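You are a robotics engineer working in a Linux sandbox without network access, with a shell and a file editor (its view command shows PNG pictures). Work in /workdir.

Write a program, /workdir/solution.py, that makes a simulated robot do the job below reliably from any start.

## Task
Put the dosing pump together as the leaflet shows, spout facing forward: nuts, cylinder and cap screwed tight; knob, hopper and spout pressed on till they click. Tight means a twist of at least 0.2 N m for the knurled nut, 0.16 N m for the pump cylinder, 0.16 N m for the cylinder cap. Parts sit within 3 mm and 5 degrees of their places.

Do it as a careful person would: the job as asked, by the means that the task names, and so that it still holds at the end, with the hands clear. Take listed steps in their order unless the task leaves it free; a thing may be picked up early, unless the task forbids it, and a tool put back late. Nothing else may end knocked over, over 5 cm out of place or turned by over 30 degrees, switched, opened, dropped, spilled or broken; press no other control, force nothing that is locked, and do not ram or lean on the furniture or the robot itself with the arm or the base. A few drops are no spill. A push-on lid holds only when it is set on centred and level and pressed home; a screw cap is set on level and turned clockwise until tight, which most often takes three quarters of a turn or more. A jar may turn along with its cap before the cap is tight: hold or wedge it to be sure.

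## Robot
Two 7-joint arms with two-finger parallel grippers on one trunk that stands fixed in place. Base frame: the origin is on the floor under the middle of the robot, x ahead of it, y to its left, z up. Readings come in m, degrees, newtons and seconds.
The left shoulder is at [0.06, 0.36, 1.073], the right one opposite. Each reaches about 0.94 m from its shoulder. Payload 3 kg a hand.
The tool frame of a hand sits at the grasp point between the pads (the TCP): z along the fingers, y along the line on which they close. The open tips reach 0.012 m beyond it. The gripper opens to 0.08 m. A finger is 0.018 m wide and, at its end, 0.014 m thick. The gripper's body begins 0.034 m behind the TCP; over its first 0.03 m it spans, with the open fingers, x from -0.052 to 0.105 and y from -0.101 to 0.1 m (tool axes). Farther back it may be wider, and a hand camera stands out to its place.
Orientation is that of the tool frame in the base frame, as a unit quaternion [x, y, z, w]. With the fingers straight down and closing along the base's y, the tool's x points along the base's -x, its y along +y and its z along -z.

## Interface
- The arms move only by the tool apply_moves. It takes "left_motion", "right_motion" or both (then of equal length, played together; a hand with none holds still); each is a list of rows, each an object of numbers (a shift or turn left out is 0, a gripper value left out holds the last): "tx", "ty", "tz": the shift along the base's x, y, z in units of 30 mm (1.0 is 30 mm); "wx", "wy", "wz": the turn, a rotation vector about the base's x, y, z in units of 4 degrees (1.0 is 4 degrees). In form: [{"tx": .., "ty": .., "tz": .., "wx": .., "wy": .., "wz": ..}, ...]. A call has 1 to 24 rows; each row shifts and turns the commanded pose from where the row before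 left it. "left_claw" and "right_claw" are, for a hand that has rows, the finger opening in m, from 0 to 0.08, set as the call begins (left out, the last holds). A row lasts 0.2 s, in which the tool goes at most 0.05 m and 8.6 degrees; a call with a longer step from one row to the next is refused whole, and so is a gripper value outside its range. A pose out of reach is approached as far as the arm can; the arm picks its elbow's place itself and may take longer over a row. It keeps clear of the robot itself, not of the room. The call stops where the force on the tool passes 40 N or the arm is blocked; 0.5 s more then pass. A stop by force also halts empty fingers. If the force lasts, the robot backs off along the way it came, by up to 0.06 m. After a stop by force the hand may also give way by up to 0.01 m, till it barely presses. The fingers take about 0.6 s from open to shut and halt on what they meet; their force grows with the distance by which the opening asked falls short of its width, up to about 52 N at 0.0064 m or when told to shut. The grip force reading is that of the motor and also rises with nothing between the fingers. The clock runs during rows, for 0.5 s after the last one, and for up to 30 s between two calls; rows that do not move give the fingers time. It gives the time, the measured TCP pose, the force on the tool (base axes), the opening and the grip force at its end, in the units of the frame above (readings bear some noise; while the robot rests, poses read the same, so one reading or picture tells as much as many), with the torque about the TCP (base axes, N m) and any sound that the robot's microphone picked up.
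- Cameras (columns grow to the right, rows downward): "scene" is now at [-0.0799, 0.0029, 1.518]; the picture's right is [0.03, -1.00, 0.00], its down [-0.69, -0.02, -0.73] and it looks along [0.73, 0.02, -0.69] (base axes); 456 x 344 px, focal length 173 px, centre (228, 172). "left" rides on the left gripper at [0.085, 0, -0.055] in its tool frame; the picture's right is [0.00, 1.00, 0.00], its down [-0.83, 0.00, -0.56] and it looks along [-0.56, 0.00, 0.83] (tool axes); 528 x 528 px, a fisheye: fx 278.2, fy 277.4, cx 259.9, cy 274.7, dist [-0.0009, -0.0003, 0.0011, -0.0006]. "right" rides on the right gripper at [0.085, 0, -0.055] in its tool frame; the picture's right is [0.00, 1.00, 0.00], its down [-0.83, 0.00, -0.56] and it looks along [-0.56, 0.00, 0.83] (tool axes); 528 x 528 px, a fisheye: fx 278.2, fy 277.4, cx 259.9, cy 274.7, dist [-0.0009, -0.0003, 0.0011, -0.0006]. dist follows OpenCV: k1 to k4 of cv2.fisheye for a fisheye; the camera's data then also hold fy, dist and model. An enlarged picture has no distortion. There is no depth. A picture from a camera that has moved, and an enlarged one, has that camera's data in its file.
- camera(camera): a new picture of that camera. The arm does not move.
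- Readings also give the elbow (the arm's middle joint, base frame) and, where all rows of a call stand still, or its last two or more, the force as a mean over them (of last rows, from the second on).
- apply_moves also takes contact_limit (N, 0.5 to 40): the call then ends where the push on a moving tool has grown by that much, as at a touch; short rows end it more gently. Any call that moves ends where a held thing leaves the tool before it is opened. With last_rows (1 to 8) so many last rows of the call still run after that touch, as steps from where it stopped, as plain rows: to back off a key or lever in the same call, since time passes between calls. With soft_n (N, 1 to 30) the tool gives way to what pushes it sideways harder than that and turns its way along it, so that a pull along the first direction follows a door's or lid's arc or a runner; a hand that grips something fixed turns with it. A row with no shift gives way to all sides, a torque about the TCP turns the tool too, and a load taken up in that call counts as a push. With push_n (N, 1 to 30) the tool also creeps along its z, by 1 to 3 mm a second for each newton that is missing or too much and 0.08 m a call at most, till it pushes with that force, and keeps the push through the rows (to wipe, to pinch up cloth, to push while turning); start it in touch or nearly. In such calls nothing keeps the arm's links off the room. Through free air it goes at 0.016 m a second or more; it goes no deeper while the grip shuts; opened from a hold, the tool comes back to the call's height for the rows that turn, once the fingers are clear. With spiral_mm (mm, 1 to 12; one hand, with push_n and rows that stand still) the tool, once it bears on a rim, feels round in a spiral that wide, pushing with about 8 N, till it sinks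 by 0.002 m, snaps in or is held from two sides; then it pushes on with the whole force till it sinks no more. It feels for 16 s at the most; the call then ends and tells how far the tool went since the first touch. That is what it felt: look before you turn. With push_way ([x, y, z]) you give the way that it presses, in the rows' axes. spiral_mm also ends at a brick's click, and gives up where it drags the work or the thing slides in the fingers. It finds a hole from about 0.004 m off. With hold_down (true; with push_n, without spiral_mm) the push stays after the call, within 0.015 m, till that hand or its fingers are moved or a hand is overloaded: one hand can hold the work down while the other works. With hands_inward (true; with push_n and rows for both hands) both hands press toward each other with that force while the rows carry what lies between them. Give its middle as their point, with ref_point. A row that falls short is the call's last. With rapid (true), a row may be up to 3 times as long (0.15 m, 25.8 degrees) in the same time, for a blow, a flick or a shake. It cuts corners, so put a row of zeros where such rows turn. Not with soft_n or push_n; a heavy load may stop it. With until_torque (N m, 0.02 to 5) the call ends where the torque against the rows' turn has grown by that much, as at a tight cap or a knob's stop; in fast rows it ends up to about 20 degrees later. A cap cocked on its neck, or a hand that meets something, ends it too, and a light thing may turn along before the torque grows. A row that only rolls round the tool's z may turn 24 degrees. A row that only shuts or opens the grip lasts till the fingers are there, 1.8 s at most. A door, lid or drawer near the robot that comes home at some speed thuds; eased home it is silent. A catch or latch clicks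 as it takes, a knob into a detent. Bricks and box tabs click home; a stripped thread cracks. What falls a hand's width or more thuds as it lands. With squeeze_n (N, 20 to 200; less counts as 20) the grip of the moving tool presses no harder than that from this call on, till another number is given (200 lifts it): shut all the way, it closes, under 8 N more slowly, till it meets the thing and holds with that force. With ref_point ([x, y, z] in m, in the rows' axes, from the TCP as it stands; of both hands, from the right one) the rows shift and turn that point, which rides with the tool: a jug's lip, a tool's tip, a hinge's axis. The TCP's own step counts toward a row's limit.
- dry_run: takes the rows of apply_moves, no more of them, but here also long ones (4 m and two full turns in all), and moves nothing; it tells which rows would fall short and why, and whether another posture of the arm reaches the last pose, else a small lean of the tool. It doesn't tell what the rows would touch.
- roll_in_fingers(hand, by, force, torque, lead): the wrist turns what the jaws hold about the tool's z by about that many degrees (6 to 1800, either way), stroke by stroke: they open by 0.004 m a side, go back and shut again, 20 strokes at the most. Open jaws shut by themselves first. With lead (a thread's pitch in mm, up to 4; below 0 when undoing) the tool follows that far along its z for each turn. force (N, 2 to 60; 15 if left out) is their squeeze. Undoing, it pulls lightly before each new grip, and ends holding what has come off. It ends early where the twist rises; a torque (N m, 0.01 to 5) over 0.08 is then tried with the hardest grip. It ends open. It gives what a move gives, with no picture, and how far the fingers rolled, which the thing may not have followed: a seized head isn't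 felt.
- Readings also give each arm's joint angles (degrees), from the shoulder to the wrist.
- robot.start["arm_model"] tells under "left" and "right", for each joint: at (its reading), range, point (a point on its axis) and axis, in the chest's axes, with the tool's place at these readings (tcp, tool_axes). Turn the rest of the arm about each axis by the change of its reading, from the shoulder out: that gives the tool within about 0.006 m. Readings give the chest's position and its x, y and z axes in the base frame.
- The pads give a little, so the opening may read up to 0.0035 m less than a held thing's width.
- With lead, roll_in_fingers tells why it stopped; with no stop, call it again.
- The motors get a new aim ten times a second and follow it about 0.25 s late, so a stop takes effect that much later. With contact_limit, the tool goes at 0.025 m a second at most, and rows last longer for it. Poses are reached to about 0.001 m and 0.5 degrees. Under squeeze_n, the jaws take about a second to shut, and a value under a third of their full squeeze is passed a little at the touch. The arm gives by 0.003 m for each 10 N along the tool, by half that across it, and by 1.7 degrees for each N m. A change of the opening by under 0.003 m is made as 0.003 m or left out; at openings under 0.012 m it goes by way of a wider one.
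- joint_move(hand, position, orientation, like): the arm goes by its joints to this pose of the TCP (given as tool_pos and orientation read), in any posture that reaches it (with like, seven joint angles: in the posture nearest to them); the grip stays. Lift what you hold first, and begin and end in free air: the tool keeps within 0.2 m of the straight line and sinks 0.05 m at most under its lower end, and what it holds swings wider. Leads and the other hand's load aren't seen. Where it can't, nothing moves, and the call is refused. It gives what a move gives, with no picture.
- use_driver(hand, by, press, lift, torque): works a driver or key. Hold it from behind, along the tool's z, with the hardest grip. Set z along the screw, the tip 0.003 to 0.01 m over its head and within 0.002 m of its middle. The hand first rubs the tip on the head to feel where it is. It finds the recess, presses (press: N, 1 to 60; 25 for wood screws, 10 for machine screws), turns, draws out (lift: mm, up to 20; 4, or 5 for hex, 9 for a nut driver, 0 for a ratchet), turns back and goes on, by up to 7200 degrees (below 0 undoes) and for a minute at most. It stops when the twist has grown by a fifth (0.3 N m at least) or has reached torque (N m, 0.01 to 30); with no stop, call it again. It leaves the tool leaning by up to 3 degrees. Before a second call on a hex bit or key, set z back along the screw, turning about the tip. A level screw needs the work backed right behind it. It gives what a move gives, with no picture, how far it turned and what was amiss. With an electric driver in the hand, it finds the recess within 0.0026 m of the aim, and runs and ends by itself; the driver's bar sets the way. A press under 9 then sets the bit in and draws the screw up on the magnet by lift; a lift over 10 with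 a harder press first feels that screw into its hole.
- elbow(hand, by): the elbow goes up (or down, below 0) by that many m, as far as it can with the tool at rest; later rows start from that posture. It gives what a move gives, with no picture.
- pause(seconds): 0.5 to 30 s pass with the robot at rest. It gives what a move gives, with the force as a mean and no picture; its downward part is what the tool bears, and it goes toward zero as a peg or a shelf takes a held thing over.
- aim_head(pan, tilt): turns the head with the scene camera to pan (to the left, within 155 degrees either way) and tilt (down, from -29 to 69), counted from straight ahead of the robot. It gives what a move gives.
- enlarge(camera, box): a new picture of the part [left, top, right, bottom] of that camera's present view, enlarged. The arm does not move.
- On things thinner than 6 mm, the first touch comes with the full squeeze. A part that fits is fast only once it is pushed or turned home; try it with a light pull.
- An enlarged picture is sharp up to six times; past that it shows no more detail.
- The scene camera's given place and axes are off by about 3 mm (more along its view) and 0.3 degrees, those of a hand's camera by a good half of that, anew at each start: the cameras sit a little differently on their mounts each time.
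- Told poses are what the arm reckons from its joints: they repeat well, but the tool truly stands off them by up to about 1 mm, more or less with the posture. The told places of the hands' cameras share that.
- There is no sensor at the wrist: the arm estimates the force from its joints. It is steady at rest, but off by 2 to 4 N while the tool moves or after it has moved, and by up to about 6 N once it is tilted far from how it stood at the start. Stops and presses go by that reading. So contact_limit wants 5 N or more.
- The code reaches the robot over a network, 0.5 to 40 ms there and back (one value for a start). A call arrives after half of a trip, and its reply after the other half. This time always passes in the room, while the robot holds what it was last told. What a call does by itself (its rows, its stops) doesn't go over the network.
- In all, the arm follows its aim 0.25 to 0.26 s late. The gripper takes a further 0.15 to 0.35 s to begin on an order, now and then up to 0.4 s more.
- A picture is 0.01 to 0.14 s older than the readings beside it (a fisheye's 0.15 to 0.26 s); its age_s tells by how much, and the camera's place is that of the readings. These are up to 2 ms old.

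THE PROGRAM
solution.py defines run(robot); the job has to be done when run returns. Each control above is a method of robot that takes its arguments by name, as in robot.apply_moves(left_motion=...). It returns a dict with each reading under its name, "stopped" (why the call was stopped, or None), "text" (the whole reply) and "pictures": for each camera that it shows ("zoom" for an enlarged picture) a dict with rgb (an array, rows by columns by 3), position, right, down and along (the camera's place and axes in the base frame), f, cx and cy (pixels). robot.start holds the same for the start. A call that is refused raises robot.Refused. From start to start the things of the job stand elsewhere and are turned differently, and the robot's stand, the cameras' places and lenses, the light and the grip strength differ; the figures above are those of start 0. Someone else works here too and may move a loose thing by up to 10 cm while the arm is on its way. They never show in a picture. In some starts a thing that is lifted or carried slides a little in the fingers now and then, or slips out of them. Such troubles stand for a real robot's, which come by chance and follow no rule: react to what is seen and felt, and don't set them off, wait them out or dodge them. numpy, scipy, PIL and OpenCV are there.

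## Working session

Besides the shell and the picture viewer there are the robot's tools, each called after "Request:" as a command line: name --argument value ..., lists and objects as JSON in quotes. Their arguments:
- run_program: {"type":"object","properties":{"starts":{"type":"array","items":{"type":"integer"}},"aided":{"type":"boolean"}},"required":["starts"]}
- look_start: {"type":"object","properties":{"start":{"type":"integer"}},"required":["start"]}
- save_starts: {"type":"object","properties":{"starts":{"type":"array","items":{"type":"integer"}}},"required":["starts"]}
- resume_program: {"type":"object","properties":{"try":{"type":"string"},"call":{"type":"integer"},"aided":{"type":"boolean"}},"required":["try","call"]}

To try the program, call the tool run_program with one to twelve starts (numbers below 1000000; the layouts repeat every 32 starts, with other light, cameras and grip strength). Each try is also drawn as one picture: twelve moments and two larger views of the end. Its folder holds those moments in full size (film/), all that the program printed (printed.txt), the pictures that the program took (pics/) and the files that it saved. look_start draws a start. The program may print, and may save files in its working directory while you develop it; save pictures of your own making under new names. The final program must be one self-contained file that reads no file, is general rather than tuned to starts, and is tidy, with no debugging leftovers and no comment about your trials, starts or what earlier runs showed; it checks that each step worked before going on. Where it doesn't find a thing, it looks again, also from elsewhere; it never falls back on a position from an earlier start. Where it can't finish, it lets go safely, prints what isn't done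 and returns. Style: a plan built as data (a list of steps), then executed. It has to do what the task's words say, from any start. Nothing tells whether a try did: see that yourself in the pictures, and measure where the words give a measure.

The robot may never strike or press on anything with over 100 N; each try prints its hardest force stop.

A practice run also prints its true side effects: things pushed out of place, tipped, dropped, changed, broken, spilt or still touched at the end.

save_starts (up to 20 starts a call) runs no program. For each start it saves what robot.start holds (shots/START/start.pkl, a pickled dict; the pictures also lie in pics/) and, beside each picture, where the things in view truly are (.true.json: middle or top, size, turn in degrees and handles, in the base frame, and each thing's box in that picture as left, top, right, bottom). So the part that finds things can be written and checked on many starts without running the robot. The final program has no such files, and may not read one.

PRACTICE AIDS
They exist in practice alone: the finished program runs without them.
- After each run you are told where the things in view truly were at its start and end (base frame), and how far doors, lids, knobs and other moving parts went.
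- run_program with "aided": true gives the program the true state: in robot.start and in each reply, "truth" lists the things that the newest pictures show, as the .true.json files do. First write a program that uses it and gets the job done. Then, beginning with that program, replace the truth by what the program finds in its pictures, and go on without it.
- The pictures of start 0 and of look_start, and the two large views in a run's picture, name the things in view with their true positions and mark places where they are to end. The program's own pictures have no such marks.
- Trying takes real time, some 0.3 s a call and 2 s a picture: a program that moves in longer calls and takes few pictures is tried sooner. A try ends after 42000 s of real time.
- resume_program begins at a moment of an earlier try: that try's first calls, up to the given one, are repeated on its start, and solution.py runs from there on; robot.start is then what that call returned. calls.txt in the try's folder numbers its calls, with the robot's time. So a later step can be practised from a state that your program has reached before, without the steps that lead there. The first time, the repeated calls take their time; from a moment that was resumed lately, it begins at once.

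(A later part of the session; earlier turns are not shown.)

```bash
cd /workdir && ls -la . dev tools data
```

```text
.:
total 76
drwxr-xr-x  9 agent agent  4096 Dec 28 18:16 .
drwxr-xr-x 22 root  root   4096 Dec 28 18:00 ..
drwxr-xr-x 10 agent agent  4096 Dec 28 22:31 data
drwxr-xr-x  2 agent agent  4096 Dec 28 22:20 dev
drwxr-xr-x  2 agent agent  4096 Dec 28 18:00 pics
drwxr-xr-x 37 agent agent  4096 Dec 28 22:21 runs
drwxr-xr-x 34 agent agent  4096 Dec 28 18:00 shots
-rw-r--r--  1 agent agent 36545 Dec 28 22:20 solution.py
drwxr-xr-x  3 agent agent  4096 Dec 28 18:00 start0
drwxr-xr-x  2 agent agent  4096 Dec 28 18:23 tools

data:
total 65440
drwxr-xr-x 10 agent agent    4096 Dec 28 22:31 .
drwxr-xr-x  9 agent agent    4096 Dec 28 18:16 ..
drwxr-xr-x  2 agent agent    4096 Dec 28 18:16 cal
drwxr-xr-x  2 agent agent    4096 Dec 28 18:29 leaflet
drwxr-xr-x  2 agent agent    4096 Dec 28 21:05 r016
drwxr-xr-x  2 agent agent    4096 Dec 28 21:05 r021
drwxr-xr-x  2 agent agent    4096 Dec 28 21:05 r022
drwxr-xr-x  2 agent agent    4096 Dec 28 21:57 r024
drwxr-xr-x  2 agent agent    4096 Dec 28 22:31 r026
-rw-r--r--  1 agent agent 6693691 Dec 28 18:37 s1.pkl
-rw-r--r--  1 agent agent 6694245 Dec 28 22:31 s10.pkl
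-rw-r--r--  1 agent agent 6693941 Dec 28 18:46 s2.pkl
-rw-r--r--  1 agent agent 6693941 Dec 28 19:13 s3.pkl
-rw-r--r--  1 agent agent 6694309 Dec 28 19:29 s4.pkl
-rw-r--r--  1 agent agent 6694343 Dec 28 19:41 s5.pkl
-rw-r--r--  1 agent agent 6694377 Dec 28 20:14 s6.pkl
-rw-r--r--  1 agent agent 6694377 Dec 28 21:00 s7.pkl
-rw-r--r--  1 agent agent 6694211 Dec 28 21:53 s8.pkl
-rw-r--r--  1 agent agent 6694245 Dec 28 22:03 s9.pkl
drwxr-xr-x 13 agent agent    4096 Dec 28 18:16 survey

dev:
total 124
drwxr-xr-x 2 agent agent  4096 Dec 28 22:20 .
drwxr-xr-x 9 agent agent  4096 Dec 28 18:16 ..
-rw-r--r-- 1 agent agent  1875 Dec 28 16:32 base.py
-rw-r--r-- 1 agent agent   928 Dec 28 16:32 e1.py
-rw-r--r-- 1 agent agent  1606 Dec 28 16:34 e2.py
-rw-r--r-- 1 agent agent  1435 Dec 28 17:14 e3.py
-rw-r--r-- 1 agent agent  1380 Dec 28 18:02 e4.py
-rw-r--r-- 1 agent agent   370 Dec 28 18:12 e5.py
-rw-r--r-- 1 agent agent   950 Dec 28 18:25 e6.py
-rw-r--r-- 1 agent agent 23090 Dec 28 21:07 p1_vision.py
-rw-r--r-- 1 agent agent  4181 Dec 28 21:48 p2_arm.py
-rw-r--r-- 1 agent agent  6160 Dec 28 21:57 x0.py
-rw-r--r-- 1 agent agent  1487 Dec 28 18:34 x1.py
-rw-r--r-- 1 agent agent  2441 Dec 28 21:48 x10.py
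-rw-r--r-- 1 agent agent  1593 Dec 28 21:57 x11.py
-rw-r--r-- 1 agent agent  3114 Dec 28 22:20 x12.py
-rw-r--r-- 1 agent agent  1322 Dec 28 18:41 x2.py
-rw-r--r-- 1 agent agent   262 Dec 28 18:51 x3.py
-rw-r--r-- 1 agent agent  2217 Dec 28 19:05 x4.py
-rw-r--r-- 1 agent agent   636 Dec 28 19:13 x5.py
-rw-r--r-- 1 agent agent  1320 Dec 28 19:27 x6.py
-rw-r--r-- 1 agent agent  1346 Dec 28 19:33 x7.py
-rw-r--r-- 1 agent agent  1418 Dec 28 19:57 x8.py
-rw-r--r-- 1 agent agent  1263 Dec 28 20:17 x9.py

tools:
total 32
drwxr-xr-x 2 agent agent 4096 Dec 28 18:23 .
drwxr-xr-x 9 agent agent 4096 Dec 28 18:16 ..
-rw-r--r-- 1 agent agent  901 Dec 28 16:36 cam.py
-rw-r--r-- 1 agent agent 1017 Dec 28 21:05 common.py
-rw-r--r-- 1 agent agent 1360 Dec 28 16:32 kin.py
-rwxr-xr-x 1 agent agent   76 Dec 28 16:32 mk.sh
-rw-r--r-- 1 agent agent  580 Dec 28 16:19 mont.py
-rw-r--r-- 1 agent agent  955 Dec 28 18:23 t_detect.py
```

```bash
cd /workdir && cat dev/p1_vision.py
```

```text
"""Assembles the dosing pump: the plan is the list PLAN at the end, run() works through it."""
from dataclasses import dataclass

import cv2
import numpy as np
from scipy.spatial.transform import Rotation

MM = 1e-3
TABLE = 0.740
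UP = np.array([0.0, 0.0, 1.0])


# ---------------------------------------------------------------- frames

def frame(position=(0, 0, 0), rotation=None):
    pose = np.eye(4)
    pose[:3, 3] = position
    if rotation is not None:
        pose[:3, :3] = rotation
    return pose


def turn(axis, degrees):
    return Rotation.from_euler(axis, degrees, degrees=True).as_matrix()


def upright(position, yaw=0.0):
    return frame(position, turn("z", yaw))


def twist(step):
    """The pose made by a shift (m) and a rotation vector (degrees)."""
    return frame(step[:3], cv2.Rodrigues(np.radians(np.asarray(step[3:], float)))[0])


def moved(pose, points):
    return np.asarray(points, float) @ pose[:3, :3].T + pose[:3, 3]


def inverse(pose):
    return frame(-pose[:3, :3].T @ pose[:3, 3], pose[:3, :3].T)


def place_of(pose):
    return pose[:3, 3].copy()


def yaw_of(pose):
    return float(np.degrees(np.arctan2(pose[1, 0], pose[0, 0])))


def tilt_of(pose):
    return float(np.degrees(np.arccos(np.clip(pose[2, 2], -1, 1))))


def wrapped(degrees, period=360.0):
    return (degrees + period / 2) % period - period / 2


def apart(a, b):
    """The level distance of two points."""
    return float(np.hypot(a[0] - b[0], a[1] - b[1]))


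def circle(count):
    angles = (np.arange(count) + 0.5) * 2 * np.pi / count
    return np.stack([np.cos(angles), np.sin(angles), 0 * angles], 1)


# ---------------------------------------------------------------- pictures

class Picture:
    """A camera picture, scaled so that the table top is white, and where it was taken from."""

    def __init__(self, data, pose=None, white=(185.0, 175.0, 165.0)):
        u, _, vt = np.linalg.svd(np.array([data["right"], data["down"], data["along"]]).T)
        self.pose = frame(data["position"], u @ vt) if pose is None else pose
        self.focal = np.array([data["f"], data.get("fy", data["f"])])
        self.centre = np.array([data["cx"], data["cy"]]) - 0.5
        self.dist = data.get("dist") if data.get("model") == "fisheye" else None
        rgb = np.asarray(data["rgb"], np.float32) / np.float32(white)
        self.rgb = cv2.GaussianBlur(rgb, (0, 0), 0.7)

    @property
    def eye(self):
        return self.pose[:3, 3]

    def project(self, points, pose=None):
        pose = self.pose if pose is None else pose
        local = (points - pose[:3, 3]) @ pose[:3, :3]
        if self.dist is None:
            scale = 1 / np.maximum(local[..., 2], 1e-4)
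        else:
            radius = np.hypot(local[..., 0], local[..., 1]) + 1e-12
            angle = np.arctan2(radius, local[..., 2])
            scale = angle * np.polyval([*self.dist[::-1], 1], angle ** 2) / radius
        return self.centre + self.focal * local[..., :2] * scale[..., None]

    def shows(self, pixels, border=3):
        size = np.array(self.rgb.shape[1::-1])
        inside = ((pixels > border) & (pixels < size - 1 - border)).all(-1)
        if self.dist is not None:
            inside &= np.linalg.norm((pixels - self.centre) / self.focal, axis=-1) < 1.0
        return inside

    def sample(self, pixels):
        pixels = np.clip(pixels, -10, 2000).astype(np.float32)
        return cv2.remap(self.rgb, pixels[..., 0], pixels[..., 1], cv2.INTER_LINEAR,
                         borderMode=cv2.BORDER_REPLICATE)

    def plan(self, xs, ys, height):
        """The level plane at this height seen from above (rows along x), and where it shows."""
        grid = np.stack(np.broadcast_arrays(xs[:, None], ys[None, :], height), -1)
        pixels = self.project(grid)
        return self.sample(pixels), self.shows(pixels)


# Hue and its tolerance (degrees), then the ranges of saturation and of value.
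COLOURS = {
    "teal": (192, 16, (0.09, 0.7), (0.25, 0.95)),
    "navy": (228, 16, (0.14, 0.4), (0.2, 0.85)),
    "white": (0, 999, (0.0, 0.1), (0.95, 2.0)),
    "grey": (0, 999, (0.0, 0.12), (0.6, 2.0)),
    "table": (0, 999, (0.0, 0.07), (0.75, 1.3)),
    "black": (0, 999, (0.0, 1.0), (0.0, 0.36)),
    "red": (-3, 11, (0.28, 1.0), (0.3, 2.0)),
    "scarlet": (8, 9, (0.45, 1.0), (0.5, 2.0)),
    "orange": (24, 9, (0.22, 1.0), (0.4, 2.0)),
    "brass": (40, 9, (0.15, 1.0), (0.5, 2.0)),
    "green": (137, 18, (0.25, 1.0), (0.08, 1.3)),
    "blue": (218, 12, (0.42, 1.0), (0.3, 2.0)),
}


def likeness(rgb, colour):
    """How well pixels agree with a named colour, from 0 to 1."""
    hue, tolerance, saturations, values = COLOURS[colour]
    hsv = cv2.cvtColor(np.ascontiguousarray(rgb, np.float32), cv2.COLOR_RGB2HSV)
    misfit = (wrapped(hsv[..., 0] - hue) / tolerance) ** 4
    misfit += ((hsv[..., 1] - np.clip(hsv[..., 1], *saturations)) / 0.04) ** 2
    misfit += ((hsv[..., 2] - np.clip(hsv[..., 2], *values)) / 0.1) ** 2
    return np.exp(-0.5 * misfit).astype(np.float32)


# ---------------------------------------------------------------- shapes (sizes in mm)
# edges(eye) gives points on the edges that face the eye and the way each edge runs there;
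# contains(points) tells which points lie inside, so that one shape can hide another.

class Lathe:
    """A turned solid; its profile of (radius, height) runs from below round the outside."""

    def __init__(self, profile, at=(0, 0, 0), rotation=None):
        self.profile = np.array(profile, float) * MM
        self.pose = frame(np.array(at) * MM, rotation)
        self.back = inverse(self.pose)
        run = np.diff(self.profile, axis=0)
        self.lengths = np.linalg.norm(run, axis=1)
        self.normals = run[:, ::-1] * [1, -1] / self.lengths[:, None]
        self.cell = 0.2 * MM
        corners = np.round(self.profile / self.cell).astype(np.int32)
        mask = np.zeros(corners.max(0)[::-1] + 4, np.uint8)
        cv2.fillPoly(mask, [corners], 1)
        self.mask = cv2.erode(mask, np.ones((3, 3), np.uint8)) > 0

    def contains(self, points):
        local = moved(self.back, points)
        row = np.round(local[..., 2] / self.cell).astype(int)
        column = np.round(np.hypot(local[..., 0], local[..., 1]) / self.cell).astype(int)
        rows, columns = self.mask.shape
        return (row > 0) & self.mask[np.clip(row, 0, rows - 1), np.minimum(column, columns - 1)]

    def edges(self, eye):
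        eye = moved(self.back, eye)
        ring = circle(48)
        points, ways = [np.zeros((0, 3))], [np.zeros((0, 3))]
        facing = [n[0] * (ring @ eye - r) + n[1] * (eye[2] - z) > 0
                  for n, (r, z) in zip(self.normals, self.profile)]
        for i in range(1, len(self.profile) - 1):
            before, after = self.normals[i - 1], self.normals[i]
            if before[0] * after[1] - before[1] * after[0] < 0:
                continue
            seen = facing[i - 1] != facing[i]
            if before @ after < 0.3:
                seen = facing[i - 1] | facing[i]
            points.append(ring[seen] * self.profile[i, 0] + UP * self.profile[i, 1])
            ways.append(np.cross(UP, ring[seen]))
        for n, start, end, length in zip(self.normals, self.profile, self.profile[1:], self.lengths):
            if n[0] < 0.05:
                continue
            cosine = (start[0] - n[1] * (eye[2] - start[1]) / n[0]) / (np.hypot(*eye[:2]) + 1e-9)
            if abs(cosine) >= 1:
                continue
            count = int(np.ceil(length / (2.5 * MM)))
            along = start + (end - start) * ((np.arange(count) + 0.5) / count)[:, None]
            for side in (-1, 1):
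                angle = np.arctan2(eye[1], eye[0]) + side * np.arccos(cosine)
                axes = np.array([[np.cos(angle), np.sin(angle), 0], UP])
                points.append(along @ axes)
                ways.append(np.tile((end - start) @ axes / length, (count, 1)))
        return moved(self.pose, np.vstack(points)), np.vstack(ways) @ self.pose[:3, :3].T


class Ball:
    def __init__(self, radius):
        self.radius = radius * MM

    def contains(self, points):
        return np.linalg.norm(points - UP * self.radius, axis=-1) < 0.95 * self.radius

    def edges(self, eye):
        sight = eye - UP * self.radius
        share = self.radius / np.linalg.norm(sight)
        ring = circle(40)[:, :2] @ np.linalg.svd(sight[None])[2][1:]
        points = UP * self.radius + share ** 2 * sight + ring * self.radius * np.sqrt(1 - share ** 2)
        return points, np.cross(sight / np.linalg.norm(sight), ring)


class Slab:
    """A box, or with no height a painted patch; of a box only the outline counts as edges."""

    def __init__(self, size, at=(0, 0, 0)):
        self.size, self.at = np.array(size) * MM, np.array(at) * MM

    def contains(self, points):
        return (np.abs(points - self.at - UP * self.size[2] / 2) < self.size / 2 - 0.3 * MM).all(-1)

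    def edges(self, eye):
        points, ways = [], []
        for out, way in ((0, 1), (1, 0)):
            count = int(self.size[way] / (4 * MM))
            for side in (-1, 1):
                line = np.zeros((count, 3))
                line[:, way] = ((np.arange(count) + 0.5) / count - 0.5) * (self.size[way] - 2 * MM)
                line[:, out] = side * self.size[out] / 2
                if side * (eye - self.at)[out] < self.size[out] / 2 + 2 * MM:
                    line[:, 2] = self.size[2]
                points.append(line + self.at)
                ways.append(np.tile(np.eye(3)[way], (count, 1)))
        return np.vstack(points), np.vstack(ways)


class Rim:
    """The mouth of a hole, or a painted circle, in a level face."""

    def __init__(self, diameter, at):
        self.radius, self.at = diameter * MM / 2, np.array(at) * MM

    def contains(self, points):
        return np.zeros(points.shape[:-1], bool)

    def edges(self, eye):
        ring = circle(int(np.clip(self.radius * 2 * np.pi / (2 * MM), 20, 40)))
        return self.at + ring * self.radius, np.cross(UP, ring)


class Lines:
    """Straight marks, each given by its two ends."""

    def __init__(self, ends):
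        self.ends = np.array(ends, float) * MM

    def contains(self, points):
        return np.zeros(points.shape[:-1], bool)

    def edges(self, eye):
        start, run = self.ends[:, None, 0], self.ends[:, None, 1] - self.ends[:, None, 0]
        points = start + run * np.linspace(0.1, 0.9, 8)[None, :, None]
        ways = np.broadcast_to(run / np.linalg.norm(run, axis=-1, keepdims=True), points.shape)
        return points.reshape(-1, 3), ways.reshape(-1, 3)


def dots(colour, radius, at):
    return colour, (circle(12) * radius + at) * MM


def stripes(colour, length, offsets, height):
    xs = np.linspace(-length / 2, length / 2, 15)
    return colour, np.array([(x, y, height) for x in xs for y in offsets]) * MM


@dataclass
class Model:
    """How a kind of part looks. Its origin is the middle of its foot; sizes are in m."""
    shapes: list
    paint: list          # colours and points that bear them
    face: float          # height of the level face by which it is first found
    height: float
    radius: float
    length: float = 0.0  # of a flat part, along its x
    period: float = 0.0  # the turn after which it looks the same; 0 if it is round

    def edges(self, eye, hidden=None):
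        found = [shape.edges(eye) for shape in self.shapes]
        points, ways = np.vstack([f[0] for f in found]), np.vstack([f[1] for f in found])
        seen = self.visible(points, eye, hidden)
        return points[seen], ways[seen]

    def visible(self, points, eye, hidden=None):
        sight = eye - points
        sight /= np.linalg.norm(sight, axis=1, keepdims=True)
        rays = points[:, None] + sight[:, None] * (np.geomspace(1, 90, 40) * MM)[None, :, None]
        blocked = np.any([shape.contains(rays) for shape in self.shapes], 0)
        if hidden is not None:
            blocked |= hidden(rays)
        return ~blocked.any(1)


STUD, PORT = 93, 55


def plate(height, rims, paint, period):
    holes = [Rim(diameter, (x, 0, height)) for x, diameter in rims + [(-STUD, 9.2), (STUD, 9.2)]]
    return Model([Slab((216, 48, height))] + holes, paint, height * MM, height * MM, 24 * MM, 216 * MM, period)


def turned(profile, paint, face):
    radius, height = np.max(profile, 0) * MM
    return Model([Lathe(profile)], paint, face * MM, height, radius)


STUD_PROFILE = [(0, 0), (4, 0), (4, 63.5), (2.5, 65), (0, 65)]
POCKETS = [(-PORT, 24.7), (0, 11.6), (PORT, 24.7)]
NOZZLE = 48
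MODELS = {
    "stand": Model([Slab((240, 120, 14)), Slab((36, 20, 0), (-PORT, -44, 14)), Slab((36, 20, 0), (PORT, -44, 14)),
                    Lathe(STUD_PROFILE, (-STUD, 0, 14)), Lathe(STUD_PROFILE, (STUD, 0, 14))],
                   [stripes("teal", 220, (-20, 20, 50), 14), dots("green", 9, (-PORT, -44, 14)),
                    dots("orange", 9, (PORT, -44, 14))], 14 * MM, 14 * MM, 60 * MM, 240 * MM, 360),
    "block": plate(30, POCKETS, [stripes("white", 200, (-18, 18), 30)], 180),
    "gasket": plate(3, POCKETS, [stripes("scarlet", 200, (-18, 18), 3)], 180),
    "cover": plate(20, [(-PORT, 36), (0, 24.6), (PORT, 33), (PORT, 13.4)],
                   [stripes("grey", 200, (-21, 21), 20), dots("green", 14, (-PORT, 0, 20)),
                    dots("orange", 12, (PORT, 0, 20))], 360),
    "seat": turned([(0, 0), (11, 0), (12, 1), (12, 23.4), (11.4, 24), (8.8, 24), (8.8, 6), (0, 6)],
                   [dots("blue", 10.2, (0, 0, 24))], 24),
    "ball": Model([Ball(8)], [dots("grey", 3, (0, 0, 16)), dots("navy", 11.5, (0, 0, 6))], 8 * MM, 16 * MM, 8 * MM),
    "nut": turned([(0, 0), (9, 0), (9, 5), (13.5, 5), (13.5, 17), (12.5, 18), (4.4, 18), (4.4, 1), (0, 1)],
                  [dots("brass", 9, (0, 0, 18))], 18),
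    "cylinder": turned([(0, 10), (17, 10), (17, 76), (13.2, 76), (13.2, 14), (0, 14)],
                       [dots("black", 6, (0, 0, 76)), dots("grey", 15, (0, 0, 76))], 76),
    "piston": turned([(0, 0), (11.5, 0), (12.5, 1), (12.5, 16), (5, 16), (5, 90), (4, 90), (4, 99), (3, 100), (0, 100)],
                     [dots("white", 9, (0, 0, 16))], 16),
    "cap": turned([(0, 0), (20.5, 0), (20.5, 15.3), (19.8, 16), (5.6, 16), (5.6, 1), (0, 1)],
                  [dots("black", 13, (0, 0, 16))], 16),
    "knob": turned([(0, 0), (13, 0), (13, 18), (9.5, 22), (0, 22)], [dots("red", 6, (0, 0, 22)), dots("red", 13.2, (0, 0, 13))], 20),
    "hopper": turned([(0, 10), (11, 10), (11, 34), (28, 60), (28, 92), (26, 92), (26, 61), (0, 35)],
                     [dots("green", 18, (0, 0, 92))], 92),
    "spout": turned([(0, 10), (10, 10), (10, 43), (9, 44), (0, 44)], [dots("orange", 5, (0, 0, 44)), dots("orange", 1, (0, 0, 44))], 44),
}


def fingertips(width):
    """The outlines of the two pads as the hand's camera sees them, in the tool's frame."""
    outline = [((8.95, -5.4), (8.95, 9.6)), ((1, 9.6), (8.95, 9.6)), ((1, -5.4), (8.95, -5.4))]
    marks = [[(9, side * (width / 2 / MM + y), z) for y, z in ends] for side in (-1, 1) for ends in outline]
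    return Model([Lines(marks)], [], 0.0, 0.0, 0.0)


# ---------------------------------------------------------------- finding and measuring

@dataclass
class Sighting:
    pose: np.ndarray
    support: float   # share of the model's edges that the picture bears out
    colour: float    # how well its colours agree

    @property
    def score(self):
        return self.support * min(1.0, self.colour / 0.6)


def edges_in(picture, model, pose, hidden):
    """The model's edge points that the picture shows, their pixels, normals and pixels per m."""
    screen = None if hidden is None else lambda points: hidden(moved(pose, points))
    points, ways = model.edges(moved(inverse(pose), picture.eye), screen)
    pixels = picture.project(moved(pose, points))
    runs = picture.project(moved(pose, points + 0.1 * MM * ways)) - pixels
    normals = runs[:, ::-1] * [1, -1] / (np.linalg.norm(runs, axis=1, keepdims=True) + 1e-9)
    scale = picture.focal[0] / np.linalg.norm(moved(pose, points) - picture.eye, axis=1)
    shown = picture.shows(pixels)
    return points[shown], pixels[shown], normals[shown], scale[shown]


def contrast_across(picture, pixels, normals, offsets):
    """How fast the colour changes across each edge point, at each offset (pixels) from it."""
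    line = pixels[:, None] + normals[:, None] * offsets[None, :, None]
    aside = (normals[:, ::-1] * [1, -1])[:, None]
    colours = sum(picture.sample(line + step * aside) for step in (-1.2, 0, 1.2)) / 3
    return np.linalg.norm(np.gradient(colours, offsets, axis=1), axis=-1)


def best_shift(picture, pixels, normals, reach):
    """The shift of the whole outline (pixels) that lays it on the most contrast."""
    step = max(1.0, reach / 14)
    steps = np.arange(-np.ceil(reach / step), np.ceil(reach / step) + 1) * step
    shifts = np.stack(np.meshgrid(steps, steps), -1).reshape(-1, 2)
    lines = pixels[None] + shifts[:, None]
    gap = normals * max(1.0, 0.7 * step)
    contrast = np.linalg.norm(picture.sample(lines + gap) - picture.sample(lines - gap), axis=-1)
    return shifts[np.argmax((contrast / (contrast + 0.15)).mean(1))]


def match_edges(picture, model, pose, hidden, reach, slide):
    """For each edge point of the model, the nearest clear edge in the picture."""
    points, pixels, normals, scale = edges_in(picture, model, pose, hidden)
    if len(points) < 12:
        return None
    if slide:
        pixels = pixels + best_shift(picture, pixels, normals, slide * np.median(scale))
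    window = max(2.0, reach * np.median(scale))
    offsets = np.arange(-np.ceil(window) - 1, np.ceil(window) + 1.1, 0.5)
    contrast = contrast_across(picture, pixels, normals, offsets)
    left, middle, right = contrast[:, :-2], contrast[:, 1:-1], contrast[:, 2:]
    peaks = np.where((middle >= left) & (middle > right), middle, 0)
    best = np.argmax(peaks * np.exp(-(offsets[1:-1] / window) ** 2), 1)
    left, middle, right, peak = (a[np.arange(len(best)), best] for a in (left, middle, right, peaks))
    found = offsets[best + 1] + 0.25 * (right - left) / np.maximum(2 * middle - left - right, 1e-6) * (peak > 0)
    weight = np.clip((peak - 0.015) / 0.05, 0, 1)
    return points, pixels + normals * found[:, None], normals, scale, weight


def colour_agreement(picture, model, pose, hidden):
    screen = None if hidden is None else lambda points: hidden(moved(pose, points))
    marks = []
    for colour, points in model.paint:
        pixels = picture.project(moved(pose, points))
        seen = picture.shows(pixels) & model.visible(points, moved(inverse(pose), picture.eye), screen)
        if seen.sum() >= 3:
            marks.append(likeness(picture.sample(pixels[seen][None]), colour).mean())
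    return float(np.mean(marks) + np.min(marks)) / 2 if marks else 0.0


def standing(model):
    """How far a part that stands level may be from its guess: shifts (m) and turns (degrees)."""
    return np.array([10 * MM, 10 * MM, 0.3 * MM, 0.02, 0.02, 5 if model.period else 1e-3])


def fit(picture, model, guess, spread=None, slide=3 * MM, hidden=None):
    """Moves the guess till the model's edges lie on the picture's; spread tells how far it may be off."""
    spread = standing(model) if spread is None else np.asarray(spread, float)
    values = np.zeros(6)
    for index, reach in enumerate(np.array([1.5, 1.5, 1.0, 0.6, 0.4]) * MM):
        match = match_edges(picture, model, guess @ twist(values * spread), hidden, reach, slide if index == 0 else 0)
        if match is None:
            return Sighting(guess, 0.0, 0.0)
        points, pixels, normals, scale, weight = match
        grain = np.maximum(0.3 * MM, 0.6 / scale)

        def misses(trial):
            return ((picture.project(moved(guess @ twist(trial * spread), points)) - pixels) * normals).sum(1) / scale

        miss, trust = misses(values), weight
        slopes = np.stack([misses(values + step) - miss for step in 1e-3 * np.eye(6)], 1) / 1e-3
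        for _ in range(4):
            weighted = slopes.T * trust / grain ** 2
            values = values - np.linalg.solve(weighted @ slopes + np.eye(6), weighted @ miss + values)
            miss = misses(values)
            trust = weight / (1 + (miss / np.maximum(0.4 * reach, 0.6 * grain)) ** 2) ** 2
    pose = guess @ twist(values * spread)
    support = float((weight * np.exp(-0.5 * (miss / grain) ** 2)).mean())
    return Sighting(pose, support, colour_agreement(picture, model, pose, hidden))


def guesses(picture, model, area, foot, yaws, count):
    """The likeliest upright poses within area (x and y ranges), by the model's top face in a plan view."""
    cell = 2.5 * MM if model.length else 1.0 * MM
    half = int((max(model.length / 2 + 25 * MM, model.radius) + 6 * MM) / cell)
    xs, ys = (np.arange(low - half * cell, high + (half + 1) * cell, cell) for low, high in area)
    plan, shown = picture.plan(xs, ys, foot + model.face)
    plan = cv2.GaussianBlur(plan, (0, 0), 0.7)
    gx, gy = np.gradient(plan, axis=(0, 1))
    xx, yy, xy = (gx * gx).sum(-1), (gy * gy).sum(-1), (gx * gy).sum(-1)
    fields = [(xx - yy) / (xx + yy + 0.003), 2 * xy / (xx + yy + 0.003)]
    fields += [likeness(plan, colour) for colour, _ in model.paint]
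    fields = [np.float32(f * shown) for f in fields]
    points, ways = model.edges(UP * 10)
    level = (np.abs(points[:, 2] - model.face) < 2.5 * MM) & (np.abs(ways[:, 2]) < 0.1)
    points, ways = points[level], ways[level]

    def matched(values, spots, weights):
        kernel = np.zeros((2 * half + 1, 2 * half + 1), np.float32)
        np.add.at(kernel, tuple((np.round(spots[:, :2] / cell).astype(int) + half).T), weights / len(spots))
        return cv2.filter2D(values, -1, kernel)[half:-half, half:-half]

    scores = []
    for yaw in yaws:
        rotation = turn("z", yaw)
        double = 2 * (np.arctan2(ways[:, 1], ways[:, 0]) + np.radians(yaw + 90))
        spots = points @ rotation.T
        outline = matched(fields[0], spots, np.cos(double)) + matched(fields[1], spots, np.sin(double))
        colours = [matched(f, marks @ rotation.T, 1.0) for f, (_, marks) in zip(fields[2:], model.paint)]
        scores.append(np.maximum(outline, 0) * (0.05 + np.mean(colours, 0) + np.min(colours, 0)) / 2)
    best, which = np.max(scores, 0), np.argmax(scores, 0)
    found = []
    for _ in range(count):
        i, j = np.unravel_index(np.argmax(best), best.shape)
        if best[i, j] < 0.03:
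            break
        found.append(upright((xs[i + half], ys[j + half], foot), yaws[which[i, j]]))
        cv2.circle(best, (int(j), int(i)), int(model.radius / cell), 0, -1)
    return found


def detect(picture, model, area, foot, yaws=None, count=3, hidden=None):
    """The sightings of a model that stands upright within area, best first."""
    if yaws is None:
        yaws = np.arange(0, model.period, 4.0) if model.period else [0.0]
    found = [fit(picture, model, guess, hidden=hidden) for guess in guesses(picture, model, area, foot, yaws, count)]
    return sorted(found, key=lambda sighting: -sighting.score)
```

```bash
cd /workdir && cat dev/p2_arm.py dev/x0.py
```

```text
# ---------------------------------------------------------------- the arms

DOWN = np.diag([-1.0, 1.0, -1.0])
ROW_KEYS = ("tx", "ty", "tz", "wx", "wy", "wz")


def pointing(yaw, lean=0.0):
    """The tool's rotation with the fingers down, leaning by lean toward the bearing yaw."""
    return turn("z", yaw) @ turn("y", -lean) @ DOWN


def raised(pose, height):
    return frame(UP * height) @ pose


def difference(start, end):
    """The shift (m) and the rotation vector (degrees), in base axes, from one pose to another."""
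    return end[:3, 3] - start[:3, 3], np.degrees(Rotation.from_matrix(end[:3, :3] @ start[:3, :3].T).as_rotvec())


class Hand:
    """One arm with its gripper and camera."""

    def __init__(self, robot, side):
        self.robot, self.side = robot, side
        self.shoulder = np.array([0.06, 0.36 if side == "left" else -0.36, 1.073])
        self.white = (185.0, 175.0, 165.0)
        self.read(robot.start)
        self.aim = self.pose.copy()
        self.lens = Picture(robot.start["pictures"][side])
        self.camera = inverse(self.pose) @ self.lens.pose

    def read(self, reply):
        rotation = Rotation.from_quat(reply[f"{self.side}_orientation"]).as_matrix()
        self.pose = frame(reply[f"{self.side}_tool_pos"], rotation)
        self.force = np.array(reply[f"{self.side}_force"])
        self.width = reply[f"{self.side}_width"]
        self.reply = reply
        return reply

    def rows(self, poses, stride, swing):
        rows, start = [], self.aim
        for end in poses:
            shift, rotation = difference(start, end)
            count = max(1, int(np.ceil(max(np.linalg.norm(shift) / stride, np.linalg.norm(rotation) / swing))))
            rows += [dict(zip(ROW_KEYS, (np.r_[shift / 0.03, rotation / 4] / count).tolist()))] * count
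            start = end
        return rows

    def move(self, *poses, claw=None, stride=0.035, swing=8.0, still=0, **options):
        """Goes through the poses on straight lines; tells why it was stopped, if it was."""
        rows = self.rows(poses, stride, swing) + [{}] * still
        if claw is not None:
            options[f"{self.side}_claw"] = float(claw)
        for first in range(0, len(rows), 24):
            reply = self.read(self.robot.apply_moves(**{f"{self.side}_motion": rows[first:first + 24]}, **options))
            if reply["stopped"]:
                self.aim = self.pose.copy()
                return reply["stopped"]
        if poses:
            self.aim = poses[-1].copy()
        return None

    def view(self):
        """The camera's whole view."""
        data = self.last_picture = self.robot.camera(camera=self.side)["pictures"][self.side]
        return Picture(data, self.pose @ self.camera, self.white)

    def closeup(self, points, least=88):
        """An enlarged picture that takes in these points."""
        pixels = self.lens.project(np.atleast_2d(points), self.pose @ self.camera)
        low, high = pixels.min(0), pixels.max(0)
        half = float(np.clip((high - low).max() / 2, least / 2, 190))
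        middle = np.clip((low + high) / 2, half + 1, 527 - half)
        box = [int(round(v)) for v in (*(middle - half), *(middle + half))]
        data = self.last_picture = self.robot.enlarge(camera=self.side, box=box)["pictures"]["zoom"]
        return Picture(data, self.pose @ self.camera, self.white)

    def calibrate(self):
        """Finds how the camera sits on the hand from where it shows the open fingertips."""
        picture = self.closeup(moved(self.pose, [(0.009, y, z) for y in (-0.06, 0.06) for z in (-0.01, 0.015)]))
        seen = fit(picture, fingertips(self.width), self.pose, [3 * MM] * 3 + [0.15] * 3, slide=6 * MM)
        self.camera = inverse(seen.pose) @ picture.pose
        return seen

    def hides(self, points):
        """Which points lie within the fingers or the palm."""
        x, y, z = np.moveaxis(moved(inverse(self.pose), points), -1, 0)
        depth = np.abs(y) - self.width / 2
        fingers = (np.abs(x) < 0.011) & (z < 0.013) & (depth > -0.0005) & (depth < 0.016 + 0.3 * (0.012 - z))
        return fingers | ((np.abs(x) < 0.023) & (np.abs(y) < 0.103) & (z < -0.033))


import pickle, os, sys, time
sys.path.insert(0,'/workdir/tools')
np.set_printoptions(precision=4,suppress=True,linewidth=200)
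def white_of(d):
    p=Picture(d,white=(1,1,1)); im,ok=p.plan(np.arange(.58,.9,.004),p.eye[1]+np.arange(-.3,.3,.004),TABLE)
    im=im[ok]; L=im.sum(1); return np.median(im[L>np.median(L)],0)
def say(h,tag=''):
    r=h.reply
    extra=[l for l in r['text'].split('\n') if not l.startswith(('t:','left_','right_','left joints','right joints','chest','head'))]
    s,w=difference(h.aim,h.pose)
    print(tag,'p',h.pose[:3,3],'e',(s*1e3).round(1).tolist(),'F',h.force.tolist(),'w',h.width,*[e.split(';')[0][:150] for e in extra])
def show(tag,s):
    print(tag,'at',s.pose[:3,3],'yaw %.2f tilt %.2f sup %.2f col %.2f'%(yaw_of(s.pose),tilt_of(s.pose),s.support,s.colour))
NPIC=[0]
def keep(p,items,tag,hidden=None):
    im=np.clip(p.rgb*175,0,255).astype(np.uint8).copy()
    pickle.dump(dict(pose=p.pose,focal=p.focal,centre=p.centre,dist=p.dist,rgb=p.rgb.astype(np.float16),items=[x[1] for x in items],hand=getattr(hidden,'state',None)),open(f'v{NPIC[0]+1:02d}_{tag}.pkl','wb'))
    for m,pose in items:
        for q in edges_in(p,m,pose,hidden)[1]: cv2.circle(im,tuple(np.round(q).astype(int).tolist()),1,(255,0,255),-1)
    NPIC[0]+=1
    cv2.imwrite(f'v{NPIC[0]:02d}_{tag}.png',im[:,:,::-1])
def box_of(model,pose,margin=.008):
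    a=max(model.length/2,model.radius)+margin; b=model.radius+margin
    return moved(pose,[(x,y,z) for x in (-a,a) for y in (-b,b) for z in (0,model.height)])
def truth(robot,name):
    return [t for t in robot.camera(camera='scene')['truth'] if name in t['name']]
def save(S,L,R,name):
    for h in (L,R): S[h.side]=dict(white=h.white,aim=h.aim,camera=h.camera,lens=h.lens.__dict__)
    pickle.dump(S,open('/workdir/data/'+name+'.pkl','wb'))
def hands(robot,name=None):
    if name is None: return {},Hand(robot,'left'),Hand(robot,'right')
    S=pickle.load(open('/workdir/data/'+name+'.pkl','rb'))
    out=[]
    for side in ('left','right'):
        h=Hand.__new__(Hand); h.robot,h.side=robot,side
        h.shoulder=np.array([0.06,0.36 if side=='left' else -0.36,1.073]); h.__dict__.update(S[side]); h.lens=Picture.__new__(Picture); h.lens.__dict__.update(S[side]['lens']); out.append(h)
    r=robot.pause(seconds=.5)
    for h in out: h.read(r)
    return S,*out
def calibrate(h,model,pose,yaws,zs):
    pics=[]
    for yaw,z in zip(yaws,zs):
        h.move(frame([*pose[:2,3],z],pointing(yaw)),still=2)
        pics.append(h.closeup(box_of(model,pose)))
    s=fit(pics,model,pose,spread=np.array([.01,.01,.0003,.05,.05,5]),slide=.005,mount_spread=[.002]*3+[.2]*3,hidden=None)
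    h.mount=s.mount; show('cal',s); print(' mount',s.mount)
    keep(pics[-1],[(model,s.pose)],'cal')
    return s.pose
def measure(h,model,pose,tag,spread=None,slide=.004,hidden=None):
    hid=h.hides if hidden is None else (lambda p:h.hides(p)|hidden(p))
    hid=(lambda f:lambda p:f(p))(hid); hid.state=(h.pose,h.width)
    p=h.closeup(box_of(model,pose)); s=fit(p,model,pose,spread=spread,slide=slide,hidden=hid)
    show(tag,s); keep(p,[(model,s.pose)],tag,hid); return s.pose
def inhand(h,model,grip,tag):
    pose=h.pose@grip
    sp=np.array([.003,.0005,.003,.3,3,.5]) if model.length else np.array([.002,.0005,.002,.3,1.5,1e-3])
    pose=measure(h,model,pose,tag,spread=sp,slide=.002)
    g=inverse(h.pose)@pose; s,w=difference(grip,g); print('   grip change',(s*1e3).round(1),w.round(1)); return g
def align(h,goal,tag=''):
    h.move(goal,stride=.01,still=1)
    for i in range(2):
        s,w=difference(h.pose,goal)
        if np.hypot(*s[:2])<.0004: break
        h.move(frame([s[0],s[1],0])@h.aim,still=1)
    s,w=difference(goal,h.pose); print(tag,'aligned',(s*1e3).round(1),w.round(1))
def pick(h,pose,z,yaw,opening,squeeze=30,lean=0):
    g=frame([*pose[:2,3],z],pointing(yaw,lean))
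    h.move(raised(g,.03),claw=opening); h.move(g,contact_limit=8); say(h,'down')
    h.move(claw=0,still=2,squeeze_n=squeeze); say(h,'shut')
    grip=inverse(h.pose)@pose
    return grip

def find(h,name,near,r=.025,foot=.745):
    m=MODELS[name]; p=h.closeup(box_of(m,upright([near[0],near[1],foot]),.025))
    s=detect(p,m,((near[0]-r,near[0]+r),(near[1]-r,near[1]+r)),foot,hidden=h.hides,count=2)[0]
    show(name,s); keep(p,[(m,s.pose)],name,h.hides); return s.pose
def plate_on(L,S,name,foot,z,squeeze,flip=False):
    m=MODELS[name]; b=S[name]; y=wrapped(yaw_of(b),180); b=upright(b[:3,3],yaw_of(b))
    if flip: y-=180
    L.move(raised(L.aim,.06),frame([*b[:2,3],.95],pointing(-80)),frame([*b[:2,3],.90],pointing(y)),claw=.07,still=2)
    b=measure(L,m,b,name)
    grip=pick(L,b,z,y,.07,squeeze)
    L.move(raised(L.aim,.11),still=2)
    st=S['stand']; ty=yaw_of(st)-(0 if flip else 180)
    goal=upright([*st[:2,3],foot],ty)
    L.move(raised(goal,.84-foot)@inverse(grip),still=2)
    grip=inhand(L,m,grip,'held')
    align(L,raised(goal,.824-foot)@inverse(grip))
    L.move(raised(L.aim,foot-.824-.005),contact_limit=16,stride=.005); say(L,'down'); print((L.pose@grip)[:3,3])
    return grip,goal
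def roll(h,**k):
    t0=h.reply['t']; r=h.read(h.robot.roll_in_fingers(hand=h.side,**k)); h.aim=h.pose.copy()
    print('roll',k,'dt %.1f'%(r['t']-t0),h.pose[:3,3],'yaw %.0f'%yaw_of(h.pose@frame(rotation=DOWN)),'w',h.width,h.force,[l for l in r['text'].split('\n') if not l.startswith(('t:','left_','right_','left joints','right joints','chest','head'))])
def tru(robot,n,cam='right'): return [(t['centre'],t['yaw'],t['tilt']) for t in robot.camera(camera=cam)['truth'] if n in t['name']]
def cam_c(h):
    d=h.last_picture
    print(' c',((inverse(h.pose)@frame(d['position']))[:3,3]*1e3-[85,0,-55]).round(1),'yaw %.0f'%yaw_of(h.pose@frame(rotation=DOWN)),h.pose[:3,3])
def spin(h,deg,step=24,**k):
    n=int(np.ceil(abs(deg)/step)); t0=h.reply['t']
    rows=[{}]+[{'wz':-deg/n/4}]*n
    r=h.read(h.robot.apply_moves(**{h.side+'_motion':rows},**k))
    h.aim=h.pose.copy() if r['stopped'] else frame(h.aim[:3,3],turn('z',-deg)@h.aim[:3,:3])
    print('spin',deg,'dt %.1f'%(r['t']-t0),h.pose[:3,3],'q7',r[h.side+'_joint angles'][6],'F',h.force,'T',r[h.side+'_wrist_torque'],'w',h.width,(r['stopped'] or '')[:90])
```

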